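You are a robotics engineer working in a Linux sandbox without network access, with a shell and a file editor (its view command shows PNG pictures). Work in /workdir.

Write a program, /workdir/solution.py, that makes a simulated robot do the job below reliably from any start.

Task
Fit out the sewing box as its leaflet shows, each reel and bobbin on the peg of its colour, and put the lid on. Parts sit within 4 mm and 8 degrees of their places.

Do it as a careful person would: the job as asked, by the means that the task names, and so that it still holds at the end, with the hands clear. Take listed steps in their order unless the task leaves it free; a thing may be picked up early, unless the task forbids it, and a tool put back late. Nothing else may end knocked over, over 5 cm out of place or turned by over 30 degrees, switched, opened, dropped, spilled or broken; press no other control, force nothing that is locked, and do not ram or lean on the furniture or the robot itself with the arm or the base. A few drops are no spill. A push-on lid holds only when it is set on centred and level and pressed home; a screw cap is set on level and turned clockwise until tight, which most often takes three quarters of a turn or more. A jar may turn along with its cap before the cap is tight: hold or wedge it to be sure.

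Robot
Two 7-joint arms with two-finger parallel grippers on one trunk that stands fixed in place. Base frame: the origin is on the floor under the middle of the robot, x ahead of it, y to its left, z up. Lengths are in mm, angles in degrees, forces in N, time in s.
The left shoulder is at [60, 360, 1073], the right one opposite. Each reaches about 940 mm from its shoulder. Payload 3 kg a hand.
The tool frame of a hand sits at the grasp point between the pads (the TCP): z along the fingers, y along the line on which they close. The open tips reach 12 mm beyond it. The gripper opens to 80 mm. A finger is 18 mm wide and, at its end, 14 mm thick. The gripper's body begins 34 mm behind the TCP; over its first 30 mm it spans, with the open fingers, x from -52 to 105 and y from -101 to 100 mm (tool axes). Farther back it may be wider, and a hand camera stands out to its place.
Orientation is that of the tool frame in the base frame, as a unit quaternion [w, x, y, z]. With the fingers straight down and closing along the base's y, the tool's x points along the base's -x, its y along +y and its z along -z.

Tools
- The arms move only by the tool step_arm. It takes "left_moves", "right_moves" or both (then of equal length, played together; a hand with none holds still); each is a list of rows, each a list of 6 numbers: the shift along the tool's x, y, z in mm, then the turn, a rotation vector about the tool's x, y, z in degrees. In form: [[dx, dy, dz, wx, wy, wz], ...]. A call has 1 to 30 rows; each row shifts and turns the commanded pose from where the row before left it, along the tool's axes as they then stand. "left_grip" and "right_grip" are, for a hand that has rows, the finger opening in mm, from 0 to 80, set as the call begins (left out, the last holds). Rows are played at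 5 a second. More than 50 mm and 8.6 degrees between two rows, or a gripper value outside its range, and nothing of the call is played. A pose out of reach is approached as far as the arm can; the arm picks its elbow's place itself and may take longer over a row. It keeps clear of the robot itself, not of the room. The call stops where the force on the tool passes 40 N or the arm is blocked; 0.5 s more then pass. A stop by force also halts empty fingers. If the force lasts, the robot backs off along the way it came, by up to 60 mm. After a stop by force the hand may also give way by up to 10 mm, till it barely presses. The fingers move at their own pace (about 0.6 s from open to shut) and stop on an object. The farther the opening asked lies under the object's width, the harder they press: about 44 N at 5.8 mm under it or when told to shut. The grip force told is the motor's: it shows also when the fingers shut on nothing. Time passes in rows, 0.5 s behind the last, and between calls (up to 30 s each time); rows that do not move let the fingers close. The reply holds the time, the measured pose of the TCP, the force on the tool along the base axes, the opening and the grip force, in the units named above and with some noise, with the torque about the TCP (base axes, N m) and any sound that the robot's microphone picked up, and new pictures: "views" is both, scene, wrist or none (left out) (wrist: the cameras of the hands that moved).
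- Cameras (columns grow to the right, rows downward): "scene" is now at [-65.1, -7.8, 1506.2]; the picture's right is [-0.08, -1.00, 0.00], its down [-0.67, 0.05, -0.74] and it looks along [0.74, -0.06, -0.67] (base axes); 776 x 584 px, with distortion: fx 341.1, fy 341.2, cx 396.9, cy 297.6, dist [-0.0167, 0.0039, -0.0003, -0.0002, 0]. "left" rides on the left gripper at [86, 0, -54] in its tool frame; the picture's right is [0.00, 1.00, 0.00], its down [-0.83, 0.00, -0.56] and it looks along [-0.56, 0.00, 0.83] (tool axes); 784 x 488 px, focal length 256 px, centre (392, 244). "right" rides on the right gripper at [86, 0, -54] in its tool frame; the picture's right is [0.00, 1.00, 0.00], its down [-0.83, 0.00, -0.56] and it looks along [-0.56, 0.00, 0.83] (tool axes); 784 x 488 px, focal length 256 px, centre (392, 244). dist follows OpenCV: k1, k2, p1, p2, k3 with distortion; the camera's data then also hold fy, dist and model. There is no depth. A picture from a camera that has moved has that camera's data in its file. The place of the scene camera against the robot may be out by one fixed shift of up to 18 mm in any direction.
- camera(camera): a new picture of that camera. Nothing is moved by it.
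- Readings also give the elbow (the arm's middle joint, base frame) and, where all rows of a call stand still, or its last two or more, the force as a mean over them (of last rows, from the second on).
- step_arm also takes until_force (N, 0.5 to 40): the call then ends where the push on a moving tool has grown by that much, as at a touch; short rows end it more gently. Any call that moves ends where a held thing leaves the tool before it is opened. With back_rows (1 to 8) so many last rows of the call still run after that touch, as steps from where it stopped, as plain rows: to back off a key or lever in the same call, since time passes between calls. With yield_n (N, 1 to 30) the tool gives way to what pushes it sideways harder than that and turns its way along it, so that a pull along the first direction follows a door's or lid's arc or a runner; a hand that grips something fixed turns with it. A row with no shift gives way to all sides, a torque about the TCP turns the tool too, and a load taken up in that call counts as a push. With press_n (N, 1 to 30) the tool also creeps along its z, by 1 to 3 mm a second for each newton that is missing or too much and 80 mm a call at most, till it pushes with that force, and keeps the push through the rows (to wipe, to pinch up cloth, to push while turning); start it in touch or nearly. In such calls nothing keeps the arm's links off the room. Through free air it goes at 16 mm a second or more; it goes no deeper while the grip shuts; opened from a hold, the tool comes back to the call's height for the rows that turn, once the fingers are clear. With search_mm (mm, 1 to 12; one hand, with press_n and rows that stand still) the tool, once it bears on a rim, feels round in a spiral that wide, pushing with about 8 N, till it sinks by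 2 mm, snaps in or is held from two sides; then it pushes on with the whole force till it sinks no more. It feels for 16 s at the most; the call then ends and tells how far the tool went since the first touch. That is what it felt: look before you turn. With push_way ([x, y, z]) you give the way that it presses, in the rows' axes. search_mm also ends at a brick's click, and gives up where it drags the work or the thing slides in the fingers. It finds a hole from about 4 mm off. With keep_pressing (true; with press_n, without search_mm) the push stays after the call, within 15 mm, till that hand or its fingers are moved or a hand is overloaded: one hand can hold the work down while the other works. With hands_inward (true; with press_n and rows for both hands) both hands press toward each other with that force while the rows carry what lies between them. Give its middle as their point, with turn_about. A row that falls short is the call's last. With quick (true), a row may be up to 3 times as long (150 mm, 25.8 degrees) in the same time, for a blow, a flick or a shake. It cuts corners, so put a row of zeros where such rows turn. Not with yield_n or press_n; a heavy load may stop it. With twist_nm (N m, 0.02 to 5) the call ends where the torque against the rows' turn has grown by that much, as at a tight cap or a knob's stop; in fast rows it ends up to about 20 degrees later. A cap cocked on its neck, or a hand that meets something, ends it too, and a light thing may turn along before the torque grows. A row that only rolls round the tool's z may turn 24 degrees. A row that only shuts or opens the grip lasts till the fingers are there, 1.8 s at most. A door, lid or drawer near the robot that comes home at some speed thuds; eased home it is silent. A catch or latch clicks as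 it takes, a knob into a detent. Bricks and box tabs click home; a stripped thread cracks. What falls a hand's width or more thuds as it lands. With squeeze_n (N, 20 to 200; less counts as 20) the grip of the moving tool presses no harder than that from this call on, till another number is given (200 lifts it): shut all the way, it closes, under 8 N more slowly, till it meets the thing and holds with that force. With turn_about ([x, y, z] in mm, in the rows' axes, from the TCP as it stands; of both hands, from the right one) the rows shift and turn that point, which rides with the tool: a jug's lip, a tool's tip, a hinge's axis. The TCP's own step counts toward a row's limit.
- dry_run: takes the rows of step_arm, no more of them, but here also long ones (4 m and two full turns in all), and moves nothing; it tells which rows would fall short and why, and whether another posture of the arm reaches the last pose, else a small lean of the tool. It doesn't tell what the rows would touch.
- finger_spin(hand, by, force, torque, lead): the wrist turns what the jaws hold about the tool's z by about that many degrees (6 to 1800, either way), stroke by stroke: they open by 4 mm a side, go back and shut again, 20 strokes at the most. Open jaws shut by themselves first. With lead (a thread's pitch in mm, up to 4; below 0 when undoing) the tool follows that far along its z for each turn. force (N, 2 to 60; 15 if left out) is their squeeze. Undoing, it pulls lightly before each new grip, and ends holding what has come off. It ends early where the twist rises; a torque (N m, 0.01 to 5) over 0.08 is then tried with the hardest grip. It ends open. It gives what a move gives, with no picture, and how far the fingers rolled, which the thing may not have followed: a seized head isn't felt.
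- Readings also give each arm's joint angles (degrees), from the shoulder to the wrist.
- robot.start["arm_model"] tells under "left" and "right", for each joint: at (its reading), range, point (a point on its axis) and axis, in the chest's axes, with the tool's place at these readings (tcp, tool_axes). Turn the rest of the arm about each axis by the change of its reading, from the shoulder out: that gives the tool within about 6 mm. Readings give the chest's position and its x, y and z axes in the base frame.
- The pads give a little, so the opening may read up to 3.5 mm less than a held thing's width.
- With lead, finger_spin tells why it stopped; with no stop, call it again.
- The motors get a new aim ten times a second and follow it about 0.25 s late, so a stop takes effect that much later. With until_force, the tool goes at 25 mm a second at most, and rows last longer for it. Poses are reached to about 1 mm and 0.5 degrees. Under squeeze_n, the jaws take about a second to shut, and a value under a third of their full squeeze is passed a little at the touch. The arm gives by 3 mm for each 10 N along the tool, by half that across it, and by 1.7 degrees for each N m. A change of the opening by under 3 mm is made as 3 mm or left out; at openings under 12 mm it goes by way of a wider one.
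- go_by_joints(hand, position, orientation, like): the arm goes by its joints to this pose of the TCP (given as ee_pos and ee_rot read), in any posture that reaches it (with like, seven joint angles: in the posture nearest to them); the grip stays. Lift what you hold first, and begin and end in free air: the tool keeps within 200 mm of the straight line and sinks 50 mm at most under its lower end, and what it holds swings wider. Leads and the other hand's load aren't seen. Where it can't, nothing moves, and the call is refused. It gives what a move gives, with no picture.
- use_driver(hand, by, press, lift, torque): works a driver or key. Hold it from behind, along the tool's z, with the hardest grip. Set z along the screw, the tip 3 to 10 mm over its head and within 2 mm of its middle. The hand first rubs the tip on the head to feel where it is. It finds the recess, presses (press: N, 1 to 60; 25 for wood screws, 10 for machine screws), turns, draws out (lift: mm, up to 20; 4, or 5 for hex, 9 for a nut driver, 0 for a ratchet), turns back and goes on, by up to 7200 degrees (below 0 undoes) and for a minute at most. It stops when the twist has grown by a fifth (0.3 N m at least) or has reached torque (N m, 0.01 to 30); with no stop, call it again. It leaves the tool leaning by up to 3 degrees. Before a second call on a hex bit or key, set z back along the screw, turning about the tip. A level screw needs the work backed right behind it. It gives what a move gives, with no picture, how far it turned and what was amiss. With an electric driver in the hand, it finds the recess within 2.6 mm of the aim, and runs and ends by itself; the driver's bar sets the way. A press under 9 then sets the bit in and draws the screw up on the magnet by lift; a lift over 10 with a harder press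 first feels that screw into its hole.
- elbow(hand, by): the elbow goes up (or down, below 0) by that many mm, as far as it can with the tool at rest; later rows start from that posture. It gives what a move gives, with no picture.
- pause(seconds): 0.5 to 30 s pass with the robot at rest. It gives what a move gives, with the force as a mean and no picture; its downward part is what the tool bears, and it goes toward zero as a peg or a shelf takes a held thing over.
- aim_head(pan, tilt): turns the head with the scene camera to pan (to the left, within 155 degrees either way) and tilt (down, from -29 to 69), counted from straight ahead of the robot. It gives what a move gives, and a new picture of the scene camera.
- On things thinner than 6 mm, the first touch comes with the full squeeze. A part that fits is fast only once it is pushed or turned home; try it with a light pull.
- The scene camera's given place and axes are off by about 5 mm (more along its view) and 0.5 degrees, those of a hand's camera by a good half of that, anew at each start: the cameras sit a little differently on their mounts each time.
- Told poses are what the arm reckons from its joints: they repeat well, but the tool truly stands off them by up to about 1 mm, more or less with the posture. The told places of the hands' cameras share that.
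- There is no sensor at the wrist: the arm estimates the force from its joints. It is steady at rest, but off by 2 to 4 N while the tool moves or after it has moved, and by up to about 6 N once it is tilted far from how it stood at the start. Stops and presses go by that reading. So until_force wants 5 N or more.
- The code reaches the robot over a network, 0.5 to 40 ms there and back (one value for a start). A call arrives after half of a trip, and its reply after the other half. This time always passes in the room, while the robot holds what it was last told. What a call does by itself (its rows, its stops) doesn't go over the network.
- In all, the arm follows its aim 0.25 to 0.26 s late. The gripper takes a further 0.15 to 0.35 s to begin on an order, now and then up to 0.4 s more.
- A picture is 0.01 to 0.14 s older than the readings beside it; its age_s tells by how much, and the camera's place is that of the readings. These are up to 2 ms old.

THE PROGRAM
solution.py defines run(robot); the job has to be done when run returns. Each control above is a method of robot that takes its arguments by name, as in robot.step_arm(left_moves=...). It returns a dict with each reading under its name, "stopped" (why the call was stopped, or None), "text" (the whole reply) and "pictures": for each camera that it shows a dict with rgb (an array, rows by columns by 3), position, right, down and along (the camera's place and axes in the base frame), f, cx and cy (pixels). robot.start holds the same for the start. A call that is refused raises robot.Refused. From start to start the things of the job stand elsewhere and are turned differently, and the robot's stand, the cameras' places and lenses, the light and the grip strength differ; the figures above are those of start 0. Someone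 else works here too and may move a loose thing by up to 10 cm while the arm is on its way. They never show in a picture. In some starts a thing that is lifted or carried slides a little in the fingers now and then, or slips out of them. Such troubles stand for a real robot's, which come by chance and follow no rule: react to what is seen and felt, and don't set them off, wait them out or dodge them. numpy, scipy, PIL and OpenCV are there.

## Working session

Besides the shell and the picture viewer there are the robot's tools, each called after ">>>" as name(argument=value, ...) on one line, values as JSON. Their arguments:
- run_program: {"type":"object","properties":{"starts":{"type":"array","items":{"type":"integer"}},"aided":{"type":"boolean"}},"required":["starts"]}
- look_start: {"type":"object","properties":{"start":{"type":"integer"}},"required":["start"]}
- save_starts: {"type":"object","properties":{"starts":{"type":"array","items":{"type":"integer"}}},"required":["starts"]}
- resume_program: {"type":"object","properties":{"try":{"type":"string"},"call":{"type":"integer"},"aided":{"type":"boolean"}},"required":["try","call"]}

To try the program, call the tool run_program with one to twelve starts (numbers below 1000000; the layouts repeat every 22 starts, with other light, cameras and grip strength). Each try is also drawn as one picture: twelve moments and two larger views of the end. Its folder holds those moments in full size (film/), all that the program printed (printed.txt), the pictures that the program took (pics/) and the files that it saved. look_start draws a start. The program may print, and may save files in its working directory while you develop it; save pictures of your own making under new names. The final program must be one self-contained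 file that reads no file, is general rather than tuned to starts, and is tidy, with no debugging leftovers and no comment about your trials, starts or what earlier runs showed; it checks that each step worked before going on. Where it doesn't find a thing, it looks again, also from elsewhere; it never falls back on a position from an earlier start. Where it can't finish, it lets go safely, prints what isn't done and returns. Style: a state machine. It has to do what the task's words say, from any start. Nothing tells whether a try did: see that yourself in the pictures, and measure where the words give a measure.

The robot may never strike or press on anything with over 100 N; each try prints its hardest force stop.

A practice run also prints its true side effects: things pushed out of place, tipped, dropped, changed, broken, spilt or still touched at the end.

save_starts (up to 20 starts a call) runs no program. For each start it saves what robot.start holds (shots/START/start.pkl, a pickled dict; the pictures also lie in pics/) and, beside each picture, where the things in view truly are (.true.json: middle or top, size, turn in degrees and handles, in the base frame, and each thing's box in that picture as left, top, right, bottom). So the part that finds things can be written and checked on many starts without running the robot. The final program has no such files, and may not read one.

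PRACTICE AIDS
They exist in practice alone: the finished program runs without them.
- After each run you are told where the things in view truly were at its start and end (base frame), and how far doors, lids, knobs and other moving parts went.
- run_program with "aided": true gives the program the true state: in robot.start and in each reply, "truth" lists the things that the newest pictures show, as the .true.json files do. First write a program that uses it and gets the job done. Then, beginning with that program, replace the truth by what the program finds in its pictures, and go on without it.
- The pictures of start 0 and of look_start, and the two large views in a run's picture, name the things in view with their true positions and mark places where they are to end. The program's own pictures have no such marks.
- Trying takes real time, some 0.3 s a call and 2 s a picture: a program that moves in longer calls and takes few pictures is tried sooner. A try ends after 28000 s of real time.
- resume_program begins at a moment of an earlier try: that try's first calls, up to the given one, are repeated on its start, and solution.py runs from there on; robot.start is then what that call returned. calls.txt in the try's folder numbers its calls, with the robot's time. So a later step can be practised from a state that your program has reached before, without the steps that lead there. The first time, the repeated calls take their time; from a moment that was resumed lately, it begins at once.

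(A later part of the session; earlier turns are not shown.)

View /workdir/tmp/ov0.png

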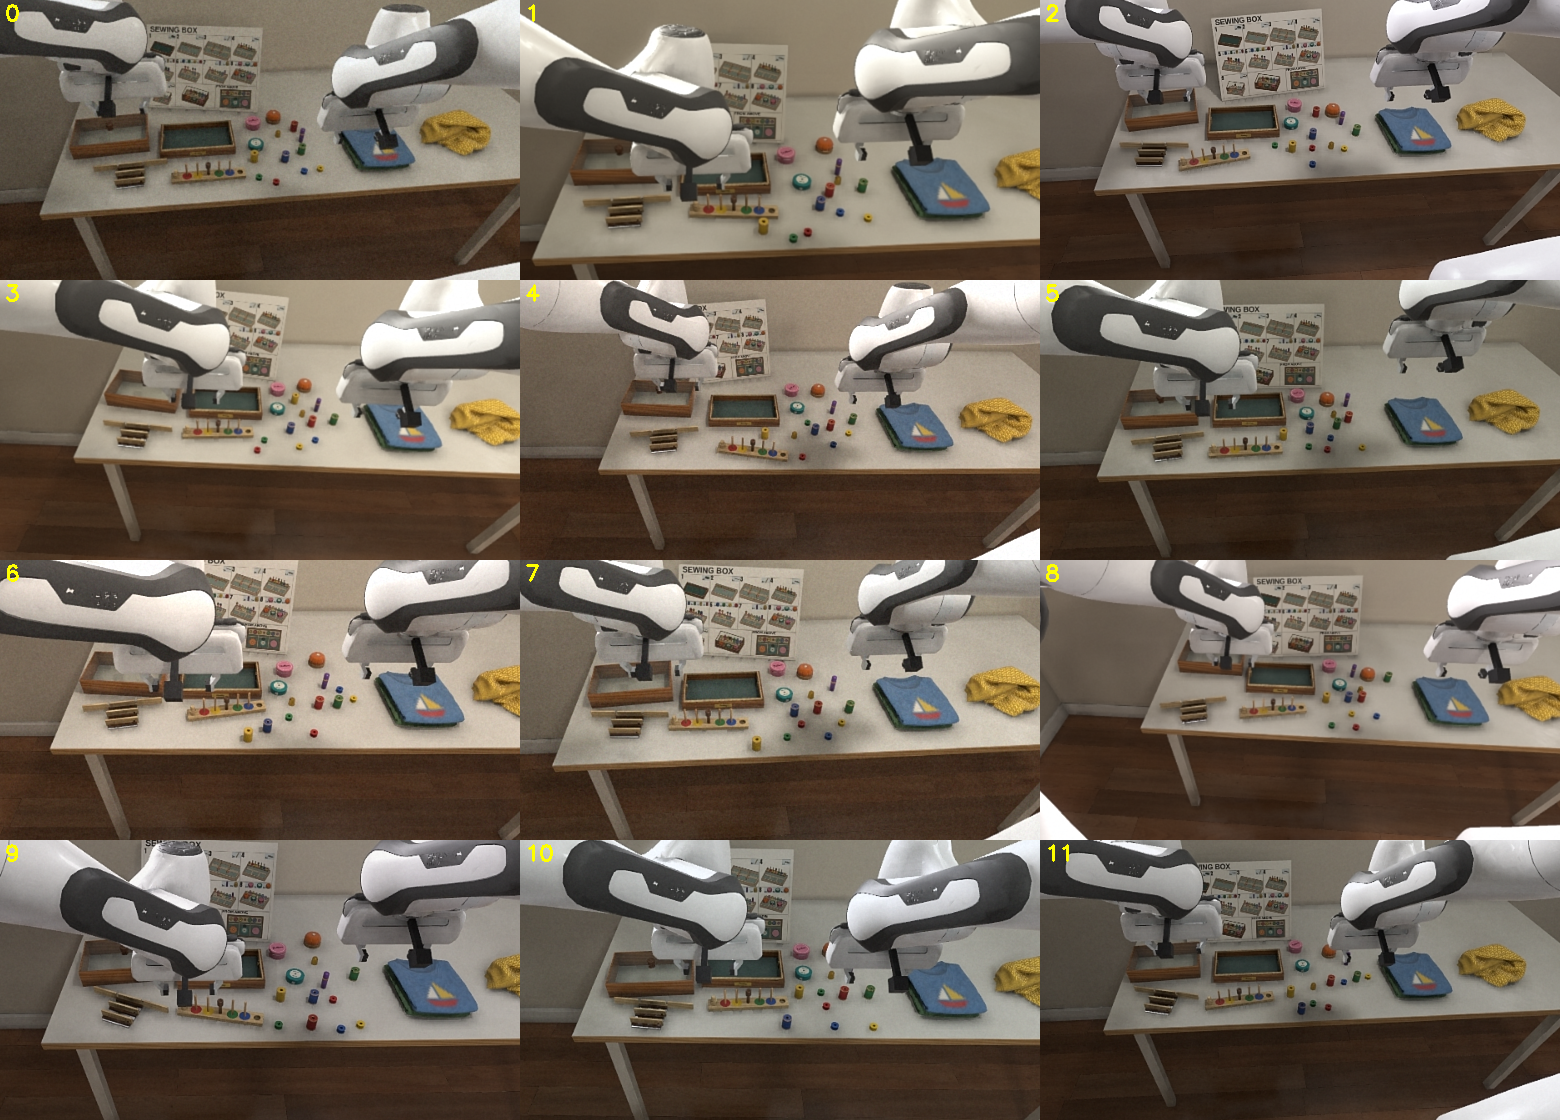

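View /workdir/tmp/ov1.png

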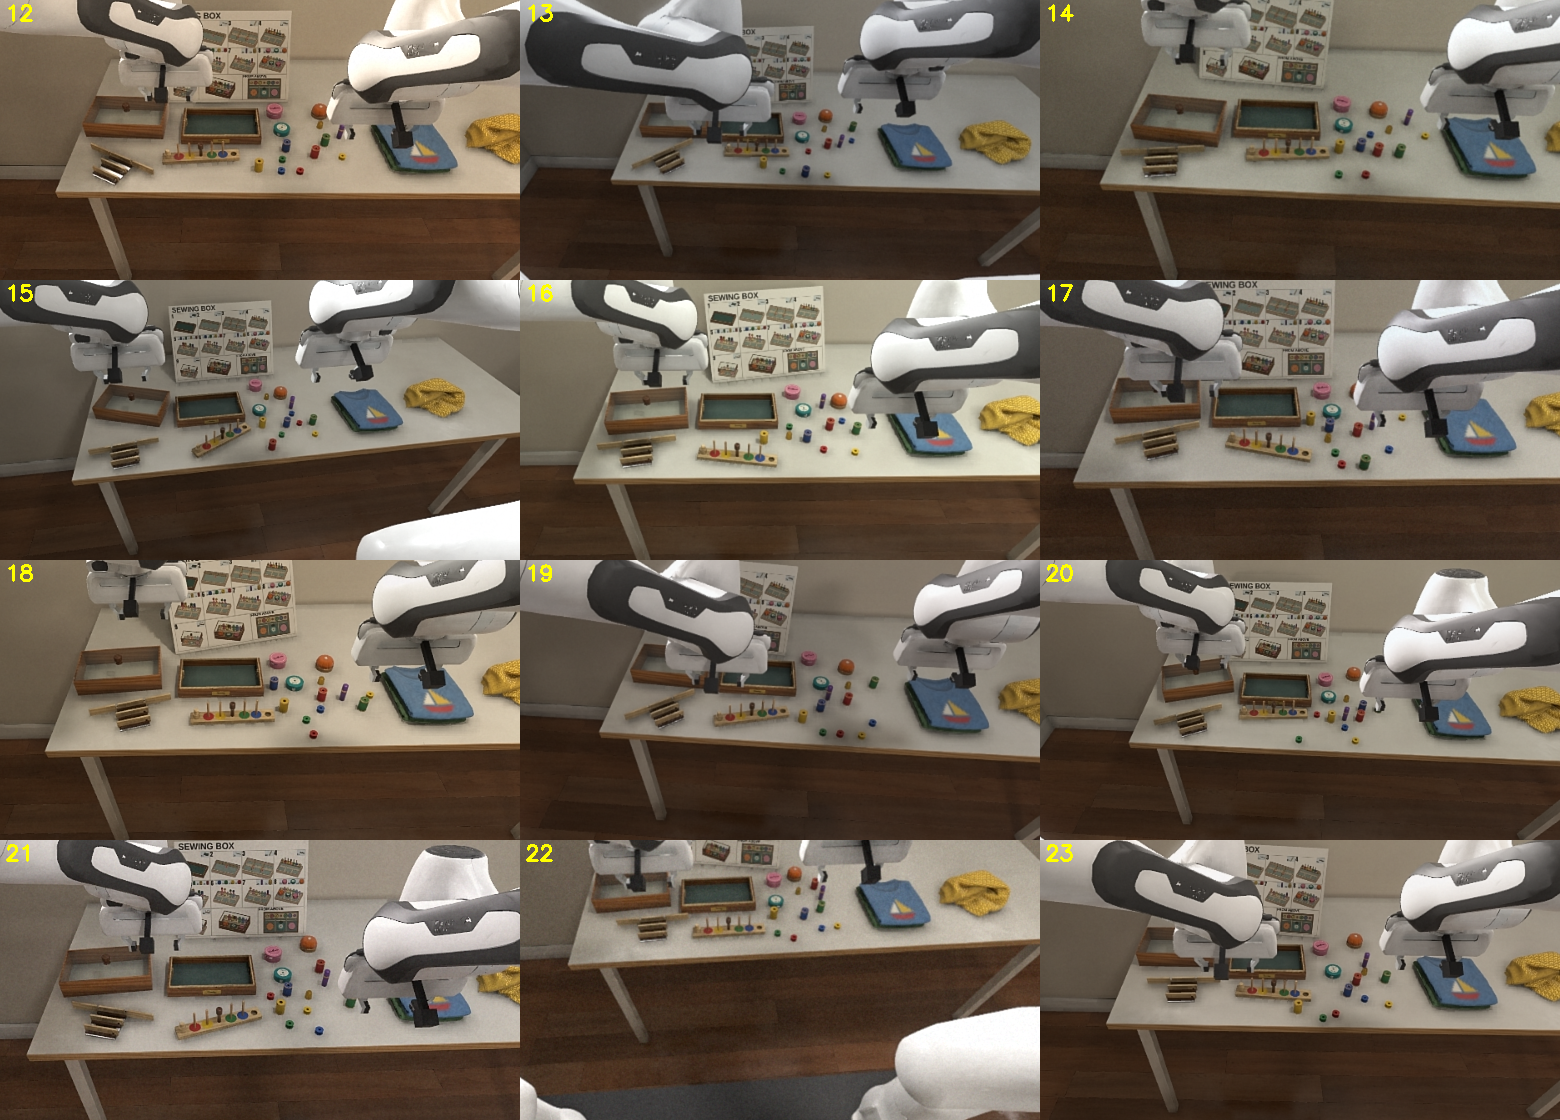

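```bash
cd /workdir; cat > tmp/probe_lib.py <<'E'
import numpy as np, json, pickle, time
from scipy.spatial.transform import Rotation as Rot
DOWN=np.array([[-1.,0,0],[0,1,0],[0,0,-1]])
def Rz(a): return Rot.from_euler('z',a,degrees=True).as_matrix()
def Ry(a): return Rot.from_euler('y',a,degrees=True).as_matrix()
def q2R(q): return Rot.from_quat([q[1],q[2],q[3],q[0]]).as_matrix()
def tool(yaw=0,tilt=0): return Rz(yaw)@Ry(-tilt)@DOWN
class P:
    def __init__(s,robot):
        s.r=robot; s.last=robot.start
        s.cmd={h:(np.array(robot.start[h+'_ee_pos'],float),q2R(robot.start[h+'_ee_rot'])) for h in('left','right')}
    def rows(s,h,p,R,step=40,ang=7):
        p0,R0=s.cmd[h]; p=np.array(p,float)
        rv=Rot.from_matrix(R0.T@R).as_rotvec(degrees=True)
        n=int(max(1,np.ceil(np.linalg.norm(p-p0)/step),np.ceil(np.linalg.norm(rv)/ang)))
        out=[];Rc=R0
        for i in range(n):
            out.append([*map(float,Rc.T@(p-p0)/n),*map(float,rv/n)])
            Rc=Rc@Rot.from_rotvec(rv/n,degrees=True).as_matrix()
        return out
    def go(s,h,p,R,grip=None,step=40,ang=7,**kw):
        rows=s.rows(h,p,R,step,ang)
        while rows:
            a={h+'_moves':rows[:30]}; rows=rows[30:]
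            if grip is not None: a[h+'_grip']=grip
            s.last=s.r.step_arm(**a,**kw)
        s.cmd[h]=(np.array(p,float),R)
        m=np.array(s.last[h+'_ee_pos'])
        print(h,'go',np.round(p,1),'err',np.round(m-p,1),'rot',np.round(Rot.from_matrix(q2R(s.last[h+'_ee_rot'])@R.T).as_rotvec(degrees=True),2),s.last['stopped'],s.last[h+'_joint angles'],s.last['t'])
        return s.last
    def cam_at(s,h,c,R,**kw):
        p=np.array(c,float)-R@np.array([86,0,-54.])
        s.go(h,p,R,**kw)
        return s.r.camera(camera=h)
E
cat tmp/probe_lib.py > solution.py; cat >> solution.py <<'E'
def run(robot):
    b=P(robot)
    print(robot.start.get('truth'))
    b.go('left',[450,450,1050],tool())
    r=robot.camera(camera='scene'); print(r['text']); print(r.get('truth'))
    for c,t in [((700,-30,930),45),((800,-130,960),50),((800,-130,860),45),((800,-30,860),45),((800,-30,960),50)]:
        r=b.cam_at('right',c,tool(0,t))
    print(r['text'])
    r=b.cam_at('right',(650,-20,950),tool(0,0))
    print(r.get('truth'))
    b.go('right',[450,-400,1050],tool())
    for c,t in [((800,80,960),50),((800,80,860),45)]:
        if c[2]==960: b.go('left',[700,200,1000],tool(0,40))
        r=b.cam_at('left',c,tool(0,t))
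    b.go('left',[700,200,1000],tool(0,20))
    r=b.cam_at('left',(660,250,950),tool(0,0))
    print(r.get('truth'))
    r=b.cam_at('left',(560,200,900),tool(0,0))
    print(r['text'])
E
```

```text
(no output)
```

>>> run_program(starts=[0], aided=true)

```text
start 0: the program ran to its end; ended at 30 s after 25 calls; force stops 0; side effects: none; picture: runs/004_start0/film.png
truly, at the start (base frame, mm): long divider middle [701.0, 200.0, 755.0], turned -87.0 degrees; short divider middle [633.0, 196.0, 755.0], turned -87.0 degrees; short divider middle [667.0, 198.0, 755.0], turned -87.0 degrees; peg rack middle [640.0, -37.0, 773.0], turned -89.0 degrees; cotton reel middle [835.0, -348.0, 758.0], turned 84.0 degrees; plastic bobbin middle [597.0, -234.0, 746.0], turned 128.0 degrees; cotton reel middle [698.0, -186.0, 758.0], turned 100.0 degrees; plastic bobbin middle [638.0, -382.0, 746.0], turned 62.0 degrees; cotton reel middle [717.0, -343.0, 758.0], turned 64.0 degrees; plastic bobbin middle [621.0, -188.0, 746.0], turned 79.0 degrees; cotton reel middle [688.0, -283.0, 758.0], turned 83.0 degrees; plastic bobbin middle [632.0, -330.0, 746.0], turned 64.0 degrees; brass thimble middle [811.0, -287.0, 751.0], turned 53.0 degrees; needle case middle [776.0, -358.0, 768.0], turned 65.0 degrees; felt pincushion middle [899.0, -289.0, 758.0], turned -93.0 degrees; round tape measure middle [762.0, -202.0, 750.0], turned -78.0 degrees
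truly, at the end (base frame, mm): long divider middle [701.0, 200.0, 755.0], turned -87.0 degrees; short divider middle [633.0, 196.0, 755.0], turned -87.0 degrees; short divider middle [667.0, 198.0, 755.0], turned -87.0 degrees; peg rack middle [640.0, -37.0, 773.0], turned -89.0 degrees; cotton reel middle [835.0, -348.0, 758.0], turned 84.0 degrees; plastic bobbin middle [597.0, -234.0, 746.0], turned 128.0 degrees; cotton reel middle [698.0, -186.0, 758.0], turned 100.0 degrees; plastic bobbin middle [638.0, -382.0, 746.0], turned 62.0 degrees; cotton reel middle [717.0, -343.0, 758.0], turned 64.0 degrees; plastic bobbin middle [621.0, -188.0, 746.0], turned 79.0 degrees; cotton reel middle [688.0, -283.0, 758.0], turned 83.0 degrees; plastic bobbin middle [632.0, -330.0, 746.0], turned 64.0 degrees; brass thimble middle [811.0, -287.0, 751.0], turned 53.0 degrees; needle case middle [776.0, -358.0, 768.0], turned 65.0 degrees; felt pincushion middle [899.0, -289.0, 758.0], turned -93.0 degrees; round tape measure middle [762.0, -202.0, 750.0], turned -78.0 degrees
  0.5] rot [0.23 0.   0.11] None [-2.4, 37.6, 14.1, 91.5, -11.0, 52.3, 15.7] 28.4
[{'name': 'long divider', 'centre': [701.0, 200.0, 755.0], 'size': [225.0, 5.0, 22.0], 'yaw': -87.0, 'tilt': 0, 'foot_top_z': [744.0, 766.0]}, {'name': 'short divider', 'centre': [633.0, 196.0, 755.0], 'size': [88.0, 5.0, 22.0], 'yaw': -87.0, 'tilt': 0, 'foot_top_z': [744.0, 766.0]}, {'name': 'short divider', 'centre': [667.0, 198.0, 755.0], 'size': [88.0, 5.0, 22.0], 'yaw': -87.0, 'tilt': 0, 'foot_top_z': [744.0, 766.0]}, {'name': 'peg rack', 'centre': [640.0, -37.0, 773.0], 'size': [224.0, 38.0, 66.0], 'yaw': -89.0, 'tilt': 0, 'foot_top_z': [740.0, 806.0]}, {'name': 'cotton reel', 'centre': [835.0, -348.0, 758.0], 'size':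 [25.0, 24.0, 36.0], 'yaw': 84.0, 'tilt': 0, 'foot_top_z': [740.0, 776.0]}, {'name': 'plastic bobbin', 'centre': [597.0, -234.0, 746.0], 'size': [20.0, 19.0, 12.0], 'yaw': 128.0, 'tilt': 0, 'foot_top_z': [740.0, 752.0]}, {'name': 'cotton reel', 'centre': [698.0, -186.0, 758.0], 'size': [25.0, 24.0, 36.0], 'yaw': 100.0, 'tilt': 0, 'foot_top_z': [740.0, 776.0]}, {'name': 'plastic bobbin', 'centre': [638.0, -382.0, 746.0], 'size': [20.0, 19.0, 12.0], 'yaw': 62.0, 'tilt': 0, 'foot_top_z': [740.0, 752.0]}, {'name': 'cotton reel', 'centre': [717.0, -343.0, 758.0], 'size': [25.0, 24.0, 36.0], 'yaw': 64.0, 'tilt': 0, 'foot_top_z': [740.0, 776.0]}, {'name': 'plastic bobbin', 'centre': [621.0, -188.0, 746.0], 'size': [20.0, 19.0, 12.0], 'yaw': 79.0, 'tilt': 0, 'foot_top_z': [740.0, 752.0]}, {'name': 'cotton reel', 'centre': [688.0, -283.0, 758.0], 'size': [25.0, 24.0, 36.0], 'yaw': 83.0, 'tilt': 0, 'foot_top_z': [740.0, 776.0]}, {'name': 'plastic bobbin', 'centre': [632.0, -330.0, 746.0], 'size': [20.0, 19.0, 12.0], 'yaw': 64.0, 'tilt': 0, 'foot_top_z': [740.0, 752.0]}, {'name': 'brass thimble', 'centre': [811.0, -287.0, 751.0], 'size': [19.0, 18.0, 22.0], 'yaw': 53.0, 'tilt': 0, 'foot_top_z': [740.0, 762.0]}, {'name': 'needle case', 'centre': [776.0, -358.0, 768.0], 'size': [16.0, 16.0, 56.0], 'yaw': 65.0, 'tilt': 0, 'foot_top_z': [740.0, 796.0]}, {'name': 'felt pincushion', 'centre': [899.0, -289.0, 758.0], 'size': [54.0, 54.0, 36.0], 'yaw': -93.0, 'tilt': 0, 'foot_top_z': [740.0, 776.0]}, {'name': 'round tape measure', 'centre': [762.0, -202.0, 750.0], 'size': [52.0, 52.0, 20.0], 'yaw': -78.0, 'tilt': 0, 'foot_top_z': [740.0, 760.0]}]
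left go [646. 200. 846.] err [ 0.2 -0.7  0.5] rot [ 0.34 -0.23  0.11] None [-0.8, 29.7, 16.5, 114.3, -13.8, 37.7, 24.8] 29.8
taken
```

```bash
cd /workdir; ls -R runs/004_start0; grep -v "'name'" runs/004_start0/printed.txt; cat runs/004_start0/calls.txt | head -40
```

```text
runs/004_start0:
calls.txt
film
film.png
pics
printed.txt
solution.py

runs/004_start0/film:
00_0s.png
01_3s.png
02_3s.png
03_10s.png
04_10s.png
05_15s.png
06_15s.png
07_21s.png
08_21s.png
09_26s.png
10_26s.png
11_30s.png

runs/004_start0/pics:
000_left.json
000_left.png
000_right.json
000_right.png
000_scene.json
000_scene.png
002_scene.json
002_scene.png
004_right.json
004_right.png
006_right.json
006_right.png
009_right.json
009_right.png
011_right.json
011_right.png
013_right.json
013_right.png
016_right.json
016_right.png
021_left.json
021_left.png
023_left.json
023_left.png
027_left.json
027_left.png
029_left.json
029_left.png
left go [ 450  450 1050] err [ 0.  -0.7  0.2] rot [-0.11  0.    0.  ] None [2.9, -25.3, -15.2, 147.0, -7.5, 57.8, -6.8] 2.9
taken
right go [799.  -30.  952.6] err [-0.7 -0.6  1. ] rot [-0.02  0.23 -0.26] None [30.3, 41.9, -9.2, 87.1, -50.0, 15.5, 70.4] 5.8
right go [ 896.6 -130.   991.2] err [0.2 1.1 0.3] rot [ 0.25  0.1  -0.26] None [16.1, 49.6, -3.3, 72.0, -43.1, 13.2, 53.7] 7.9
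right go [ 899.  -130.   882.6] err [-0.2  0.3 -0. ] rot [0.06 0.08 0.15] None [15.3, 61.1, -2.6, 65.7, -40.7, 12.5, 51.7] 9.8
right go [899.  -30.  882.6] err [ 0.3 -0.6 -1.4] rot [0.11 0.23 0.04] None [22.4, 71.6, -1.5, 46.1, -36.5, 24.1, 50.9] 11.6
right go [896.6 -30.  991.2] err [ 0.8 -0.6  0.3] rot [-0.2  -0.05  0.16] None [24.1, 58.1, -4.3, 56.7, -38.6, 22.8, 53.3] 12.9
taken
right go [736. -20. 896.] err [ 0.4 -0.7  0.4] rot [0.11 0.   0.11] None [14.0, 50.9, 19.1, 69.5, -16.6, 62.3, 34.1] 15.1
right go [ 450 -400 1050] err [ 0.6  0.  -1.3] rot [0.11 0.   0.11] None [-16.2, -26.1, 9.9, 148.4, 5.2, 57.5, -10.2] 18.4
left go [ 700  200 1000] err [ 0.  -1.2  0.2] rot [0.   0.38 0.  ] None [21.1, 15.0, -11.5, 122.7, -49.6, 5.4, 59.1] 20.7
left go [896.6  80.  991.2] err [ 0.6 -0.2 -0.2] rot [-0.3   0.2   0.11] None [21.5, 53.1, -5.8, 66.0, -38.5, 16.9, 52.9] 23.1
left go [899.   80.  882.6] err [ 0.3 -0.4 -0. ] rot [ 0.11 -0.03  0.04] None [20.7, 65.0, -5.0, 58.4, -36.1, 16.8, 51.4] 24.4
left go [ 700  200 1000] err [ 0.1 -1.  -0.6] rot [ 0.04 -0.39 -0.23] None [0.6, 16.1, 14.4, 115.2, -17.4, 30.4, 27.1] 26.3
left go [746. 250. 896.] err [ 0.1 -1.8  0.5] rot [0.23 0.   0.11] None [-2.4, 37.6, 14.1, 91.5, -11.0, 52.3, 15.7] 28.4
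left go [646. 200. 846.] err [ 0.2 -0.7  0.5] rot [ 0.34 -0.23  0.11] None [-0.8, 29.7, 16.5, 114.3, -13.8, 37.7, 24.8] 29.8
taken
1 2.9 s step_arm
2 2.9 s camera
3 5.8 s step_arm
4 5.8 s camera
5 7.9 s step_arm
6 7.9 s camera
7 9.8 s step_arm
8 9.8 s camera
9 11.6 s step_arm
10 11.6 s camera
11 12.9 s step_arm
12 12.9 s camera
13 15.1 s step_arm
14 15.1 s camera
15 18.4 s step_arm
16 20.7 s step_arm
17 23.1 s step_arm
18 23.1 s camera
19 24.4 s step_arm
20 24.4 s camera
21 26.3 s step_arm
22 28.4 s step_arm
23 28.4 s camera
24 29.8 s step_arm
25 29.8 s camera
```

View /workdir/runs/004_start0/film.png

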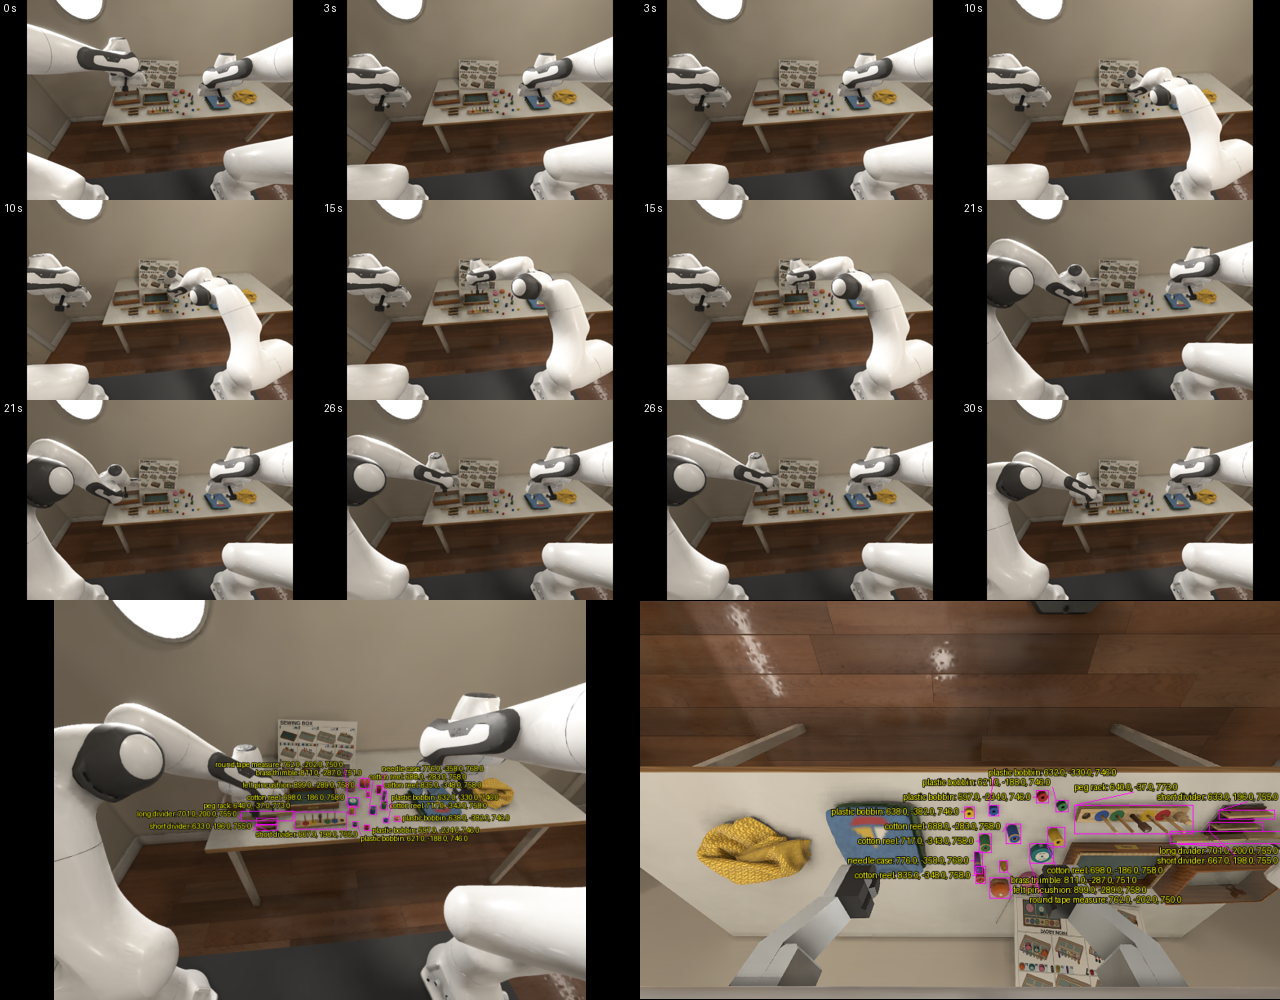

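```bash
cd /workdir; cat > tmp/v.py <<'E'
import sys,cv2,numpy as np
# usage: v.py out scale cols files...
out=sys.argv[1]; sc=float(sys.argv[2]); cols=int(sys.argv[3])
ims=[]
for f in sys.argv[4:]:
    crop=None
    if '@' in f: f,c=f.split('@'); crop=[int(x) for x in c.split(',')]
    im=cv2.imread(f)
    if 'scene' not in f and 'film' not in f and 'tmp/' not in f: im=im[::-1,::-1]
    if crop: im=im[crop[1]:crop[3],crop[0]:crop[2]]
    im=cv2.resize(im,None,fx=sc,fy=sc,interpolation=cv2.INTER_CUBIC)
    cv2.putText(im,f.split('/')[-1],(5,15),0,0.5,(0,255,255),1)
    ims.append(im)
H=max(i.shape[0] for i in ims); W=max(i.shape[1] for i in ims)
ims=[cv2.copyMakeBorder(i,0,H-i.shape[0],0,W-i.shape[1],0) for i in ims]
while len(ims)%cols: ims.append(ims[0]*0)
cv2.imwrite(out,np.vstack([np.hstack(ims[i:i+cols]) for i in range(0,len(ims),cols)]))
E
P=runs/004_start0/pics; python3 tmp/v.py tmp/a.png 1 2 $P/004_right.png $P/006_right.png $P/009_right.png $P/011_right.png $P/021_left.png $P/023_left.png;  python3 tmp/v.py tmp/b.png 1 2 $P/013_right.png $P/016_right.png $P/027_left.png $P/029_left.png
```

```text
(no output)
```

View /workdir/tmp/a.png

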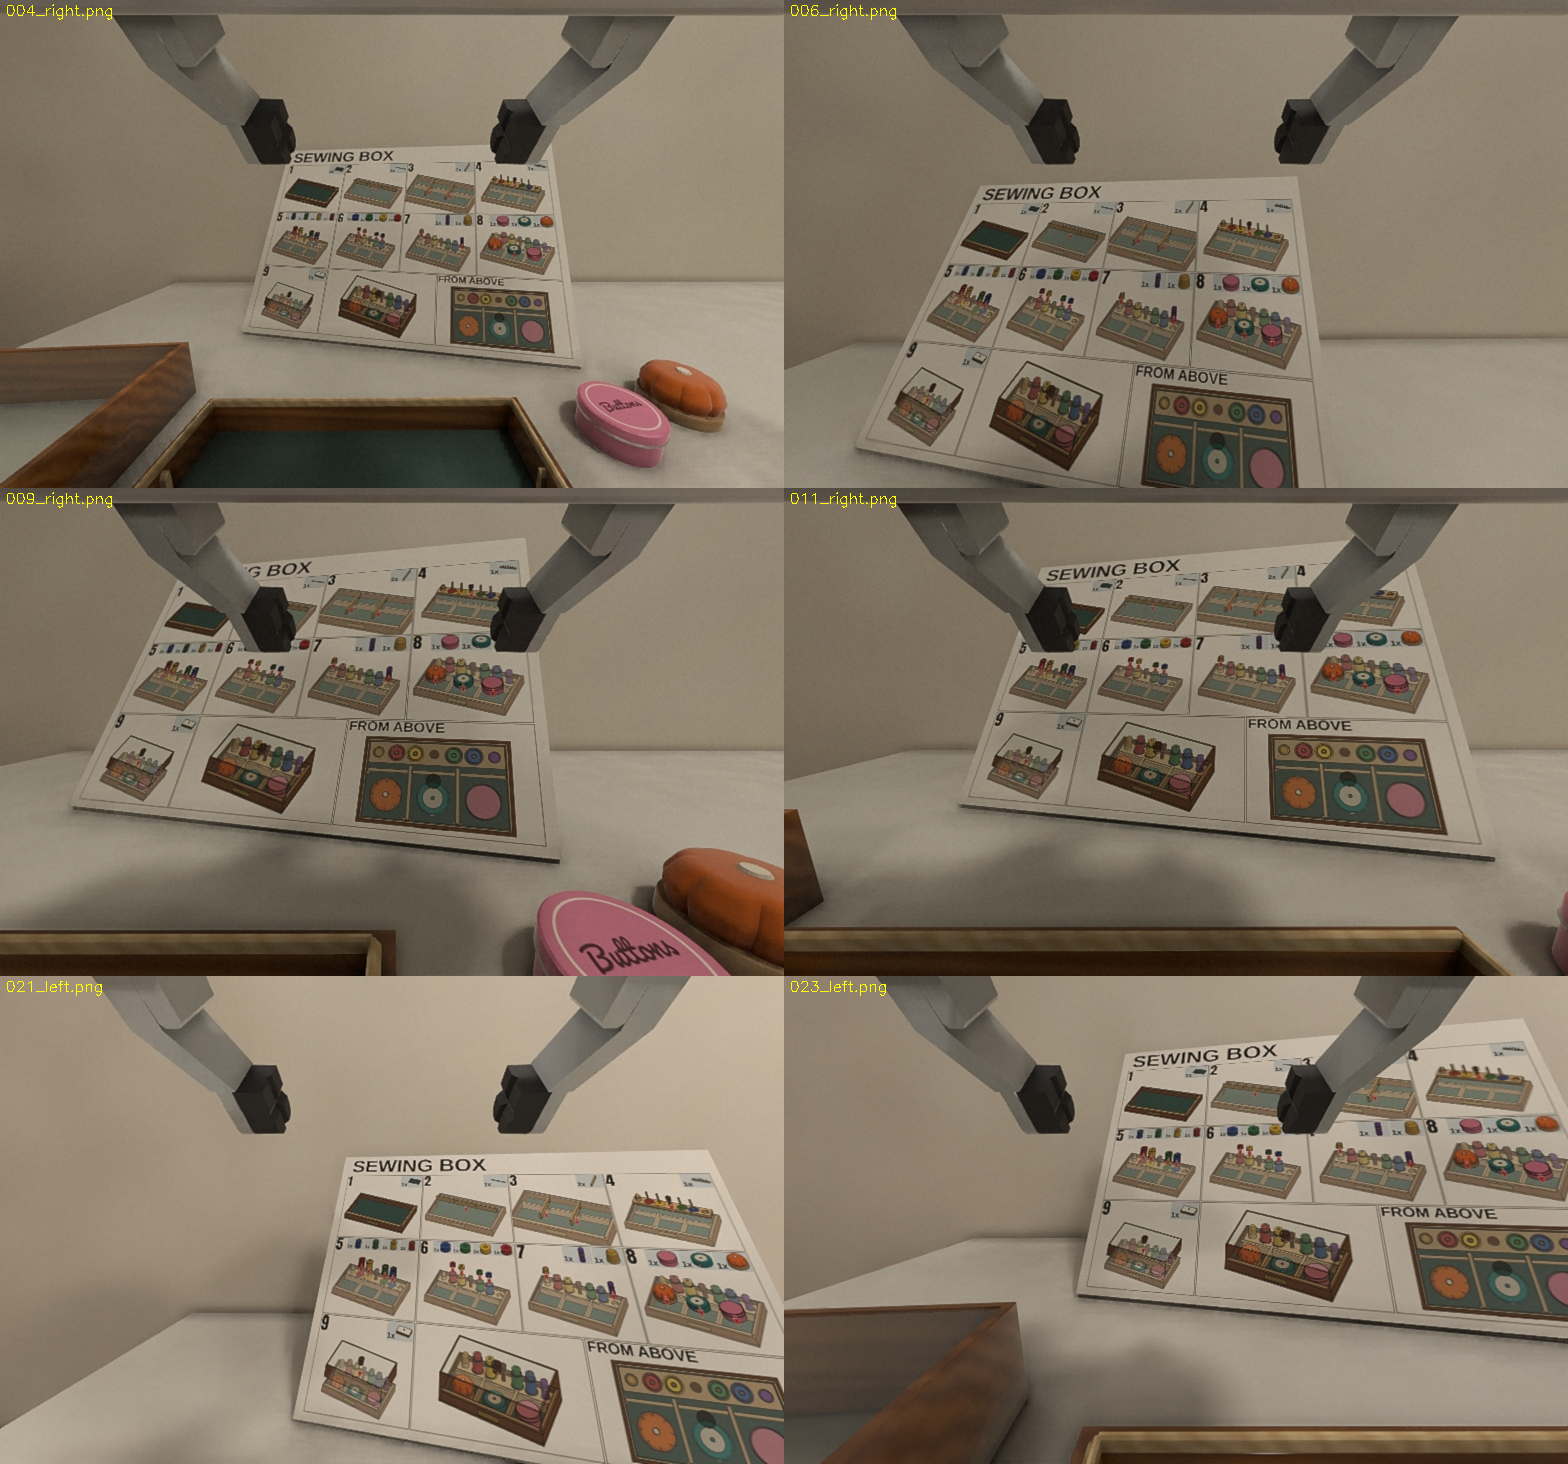

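View /workdir/tmp/b.png

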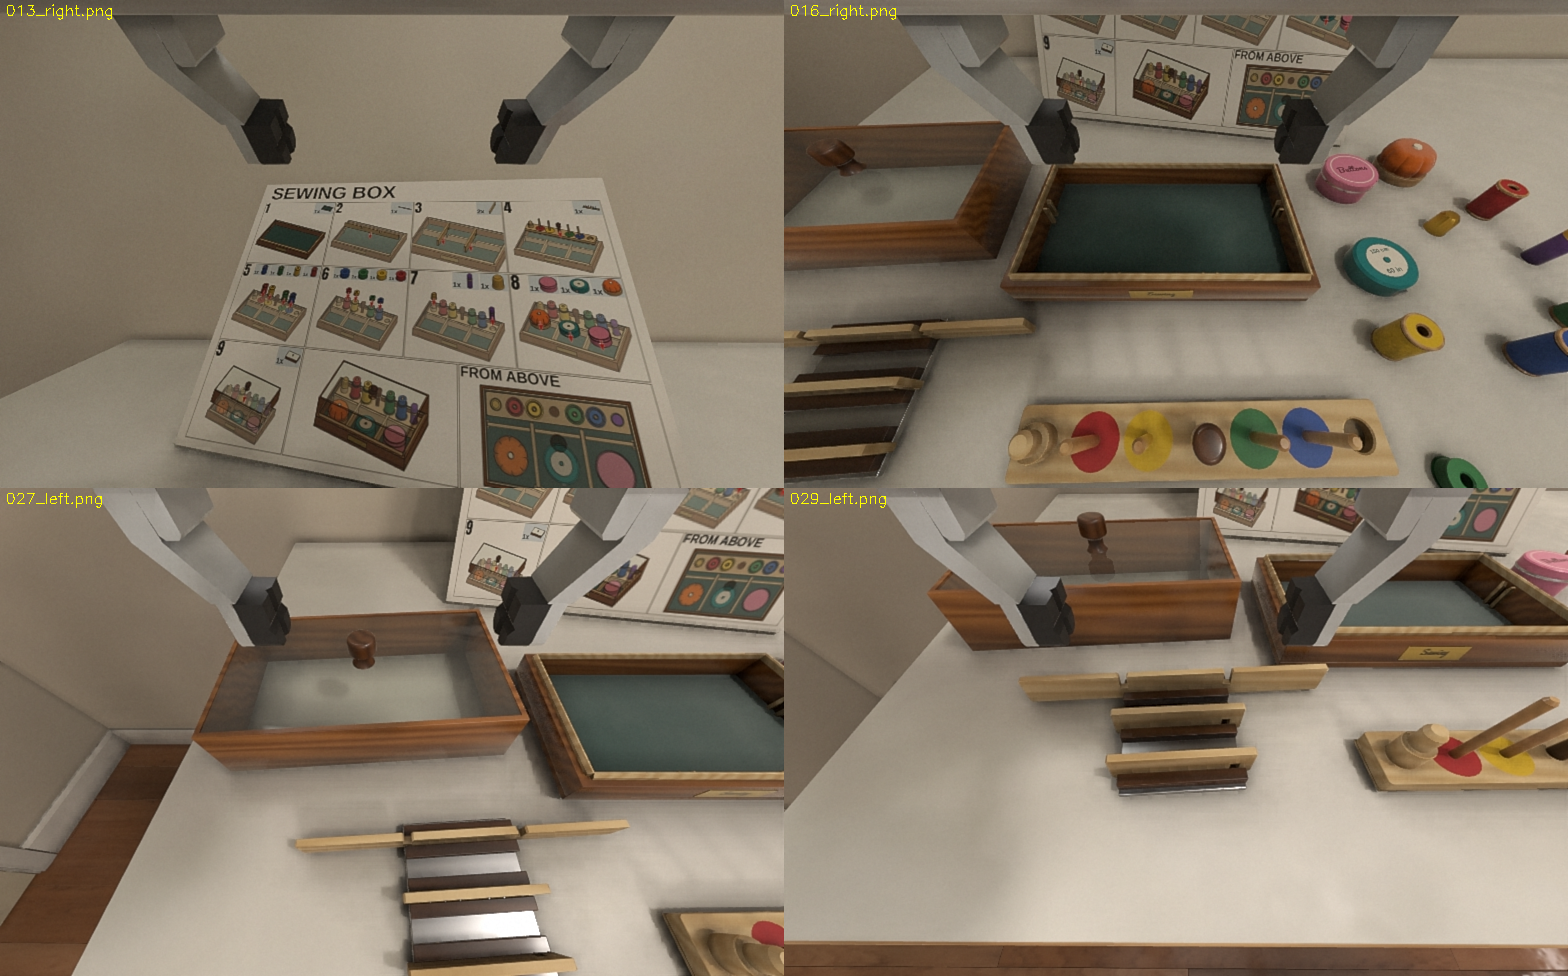

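```bash
cd /workdir; cat > tmp/m.py <<'E'
import pickle,numpy as np,cv2
from scipy.spatial.transform import Rotation as Rot
np.set_printoptions(precision=2,suppress=True,linewidth=200)
ims=[]
for s in range(24):
    st=pickle.load(open(f'shots/{s}/start.pkl','rb'))
    o=[]
    for h in('left','right'):
        q=st[h+'_ee_rot'];R=Rot.from_quat([*q[1:],q[0]]).as_matrix();p=st['pictures'][h]
        o+=[R.T@(p['position']-st[h+'_ee_pos']),R.T@p['along']*100,R.T@p['right']*100]
    if s<8: print(s,*o)
    if s<12:
        im=st['pictures']['left']['rgb']
        a=np.hstack([im[315:415,215:305],im[315:415,480:570]])
        a=cv2.resize(a,None,fx=2.8,fy=2.8,interpolation=cv2.INTER_CUBIC)
        a[::56]=(255,0,0);a[:,::56]=(255,0,0)
        ims.append(a)
cv2.imwrite('tmp/a.png',np.vstack([np.hstack(ims[i:i+3]) for i in range(0,12,3)])[...,::-1])
E
python3 tmp/m.py; cat runs/004_start0/pics/016_right.json
```

```text
0 [ 86.31   1.1  -54.23] [-56.27  -0.04  82.67] [ -0.13 100.    -0.04] [ 86.19   0.2  -53.87] [-56.13   0.06  82.76] [ -0.09 100.    -0.14]
1 [ 86.9  -0.1 -54.2] [-56.44   0.05  82.55] [  0.1  100.     0.01] [ 86.29   0.   -53.67] [-56.32   0.08  82.63] [  0.06 100.    -0.05]
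2 [ 86.1    0.93 -54.5 ] [-56.16   0.09  82.74] [ -0.07 100.    -0.16] [ 86.6   0.1 -53.7] [-56.17   0.06  82.73] [ -0.05 100.    -0.1 ]
3 [ 89.     1.18 -52.9 ] [-56.32  -0.15  82.63] [ -0.15 100.     0.08] [ 86.4  -0.2 -53.9] [-56.3    0.09  82.65] [  0.08 100.    -0.05]
4 [ 87.2    0.37 -54.3 ] [-56.32   0.15  82.63] [  0.12 100.    -0.1 ] [ 86.41   0.   -53.33] [-56.36   0.09  82.61] [  0.12 100.    -0.03]
5 [ 85.59   0.4  -54.27] [-56.27  -0.09  82.66] [  0.04 100.     0.13] [ 86.     0.07 -53.8 ] [-56.27  -0.01  82.67] [  0.04 100.     0.03]
6 [ 86.2  -0.9 -54.4] [-56.25   0.07  82.68] [  0.17 100.     0.04] [ 86.09  -0.06 -53.87] [-56.2    0.05  82.71] [  0.11 100.     0.02]
7 [ 86.6   -1.23 -54.3 ] [-56.26  -0.04  82.67] [  0.03 100.     0.07] [ 86.   -0.3 -53.6] [-56.26  -0.01  82.68] [  0.11 100.     0.09]
{"position": [650.1, -20.6, 950.1], "right": [-0.0011, 1.0, 0.0015], "down": [0.8277, 0.0001, 0.5612], "along": [0.5612, 0.0019, -0.8277], "f": 255.9, "cx": 392.0, "cy": 244.0, "age_s": 0.016}
```

View /workdir/tmp/a.png

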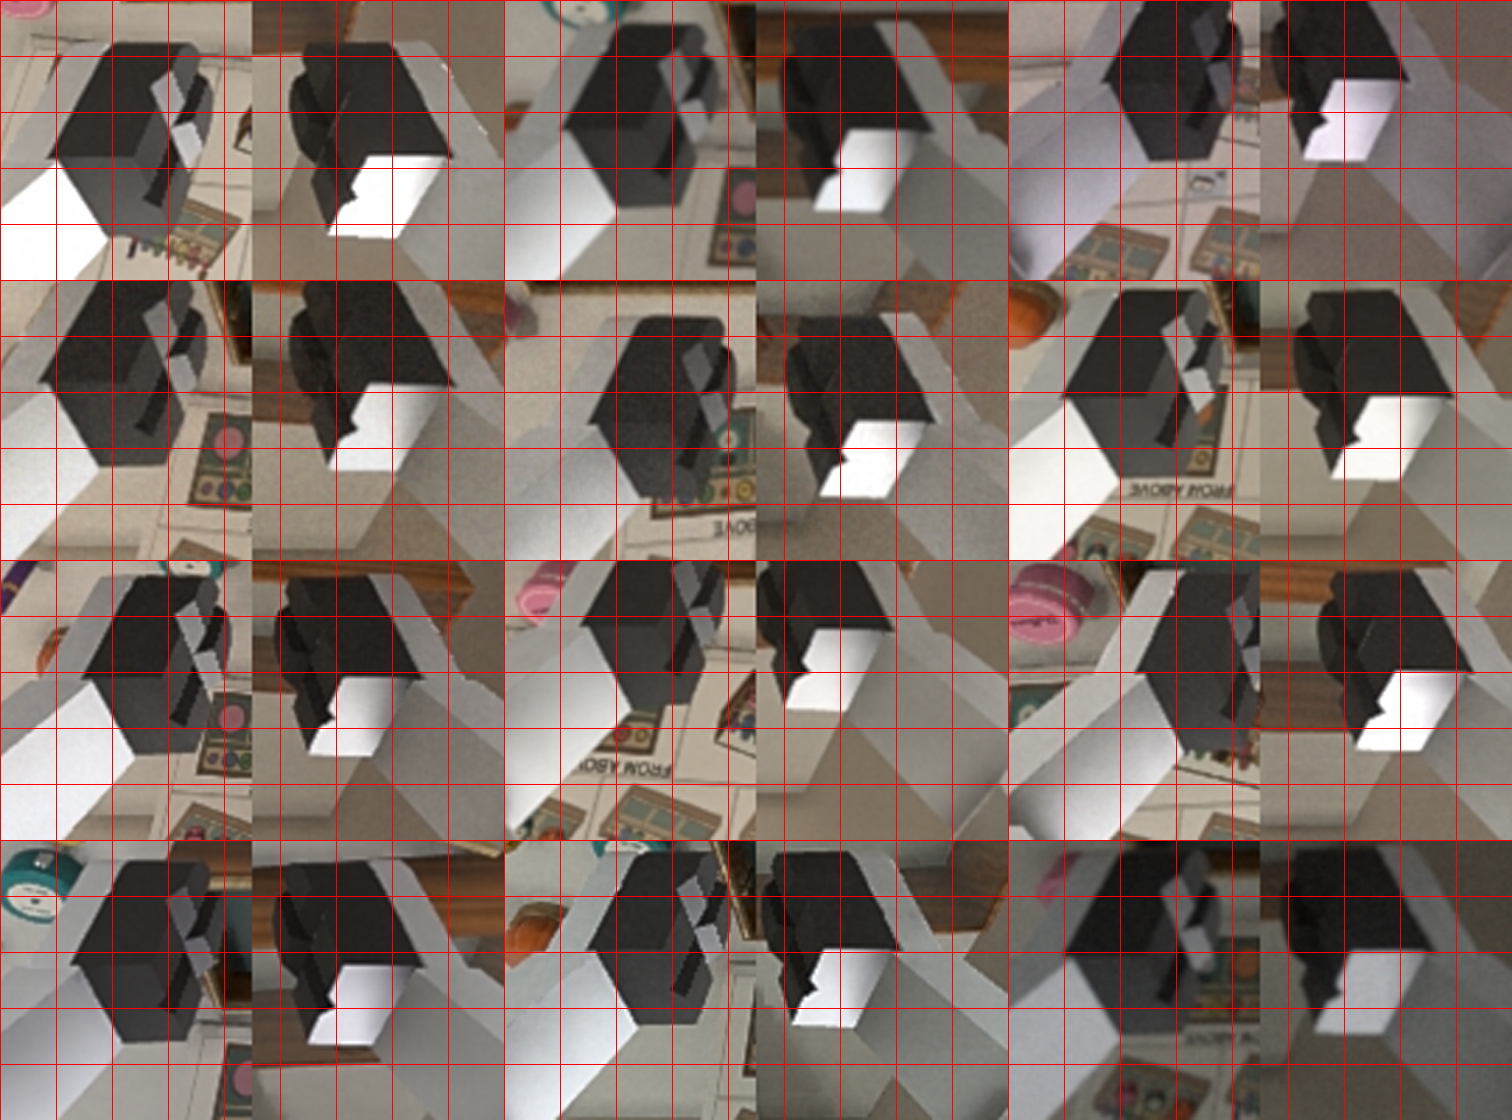

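```bash
cd /workdir; cat > tmp/geo.py <<'E'
import json,numpy as np,cv2
np.set_printoptions(precision=2,suppress=True,linewidth=200)
def cam(f):
    j=json.load(open(f.replace('.png','.json')));return j
def ray(j,u,v,up=True):
    if up: u,v=783-u,487-v
    d=np.array(j['along'])+np.array(j['right'])*(u-j['cx'])/j['f']+np.array(j['down'])*(v-j['cy'])/j['f']
    return np.array(j['position']),d/np.linalg.norm(d)
def tri(rs):
    A=sum(np.eye(3)-np.outer(d,d) for o,d in rs);b=sum((np.eye(3)-np.outer(d,d))@o for o,d in rs)
    return np.linalg.solve(A,b)
E
cat > tmp/t.py <<'E'
import sys;sys.path.insert(0,'tmp')
from geo import *
P='runs/004_start0/pics/'
c4,c6,c9,c11,c13,c21=[cam(P+n+'.png') for n in('004_right','006_right','009_right','011_right','013_right','021_left')]
print('TL',tri([ray(c6,980-784,185),ray(c13,268,184),ray(c21,345,1157-976)]))
print('TR',tri([ray(c6,1297-784,177),ray(c13,604,178),ray(c21,709,1150-976),ray(c9,525,538-488)]))
print('BL',tri([ray(c4,243,331),ray(c9,73,806-488),ray(c11,960-784,804-488),ray(c21,292,1418-976)]))
print('BR',tri([ray(c4,580,366),ray(c9,560,860-488),ray(c11,1495-784,858-488)]))
E
python3 tmp/t.py
```

```text
TL [1169.42  145.63 1006.83]
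TR [1088.06 -265.04 1003.51]
BL [1025.71  175.03  743.47]
BR [ 949.1  -240.25  743.64]
```

```bash
cd /workdir; cat >> tmp/probe_lib.py <<'E'
REC=[]
def rec(b,h,tag):
    r=b.r.camera(camera=h)
    d={k:v for k,v in b.last.items() if k not in('pictures','text')}
    REC.append((tag,h,d,{k:v for k,v in r.items() if k!='pictures'},r['pictures'][h]))
    return r
def view(b,h,c,yaw,tilt,tag,**kw):
    R=tool(yaw,tilt); p=np.array(c,float)-R@np.array([86,0,-54.])
    b.go(h,p,R,**kw); b.last=b.r.pause(seconds=0.5); rec(b,h,tag)
def dump(): pickle.dump(REC,open('rec.pkl','wb'))
E
cat tmp/probe_lib.py > solution.py; cat >> solution.py <<'E'
def run(robot):
    b=P(robot)
    b.go('left',[450,450,1050],tool())
    h='right'
    for c,y,t,tag in [((640,-280,960),0,0,'parts'),((600,-300,900),30,0,'parts'),((620,-200,900),-30,0,'parts'),((700,-330,900),0,10,'parts'),((760,-290,900),0,20,'parts'),
        ((620,-200,870),0,0,'parts'),((590,-220,840),0,0,'parts'),
        ((640,-100,900),0,0,'rack'),((640,-40,900),0,0,'rack'),((640,30,900),0,0,'rack'),((520,-40,880),0,15,'rack'),((500,-40,830),0,35,'rack'),((560,-40,900),0,0,'rack'),((640,-190,900),80,0,'rack'),
        ((700,-160,900),60,10,'box'),((720,-60,900),25,20,'box'),((720,0,880),25,25,'box'),((760,-100,860),25,30,'box'),((760,-100,900),70,20,'box'),
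        ((780,-100,950),0,40,'leaf'),((850,-180,1000),0,60,'leaf'),((860,-180,900),0,55,'leaf'),((850,-90,950),15,60,'leaf'),((850,-90,880),15,50,'leaf'),((760,-100,950),0,30,'leaf')]:
        view(b,h,c,y,t,tag)
    b.go(h,[500,-300,1000],tool())
    for g in(80,60,40,20,0):
        b.go(h,[500,-300,1000],tool(),grip=g); b.last=robot.pause(seconds=1); rec(b,h,'fing%d'%g)
    b.go(h,[450,-400,1050],tool(),grip=80)
    h='left'
    for c,y,t,tag in [((640,200,960),0,0,'div'),((660,200,880),0,0,'div'),((540,200,860),0,0,'div'),((500,200,810),0,35,'div'),((560,150,860),0,0,'div'),((660,330,880),-80,0,'div'),((660,100,900),60,0,'div'),
        ((690,240,960),0,10,'lid'),((760,240,960),0,20,'lid'),((700,330,950),-30,15,'lid'),((700,130,950),0,10,'box'),
        ((720,60,900),-25,20,'box'),((760,70,860),-25,30,'box'),((760,80,920),-70,20,'box'),
        ((780,80,950),0,40,'leaf'),((860,120,1000),0,60,'leaf'),((870,120,900),0,55,'leaf'),((850,40,980),-10,60,'leaf'),((860,40,880),-10,50,'leaf'),((760,100,970),0,30,'leaf')]:
        view(b,h,c,y,t,tag)
    b.go(h,[500,300,1000],tool())
    for g in(80,60,40,20,0):
        b.go(h,[500,300,1000],tool(),grip=g); b.last=robot.pause(seconds=1); rec(b,h,'fing%d'%g)
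    dump()
E
```

```text
(no output)
```

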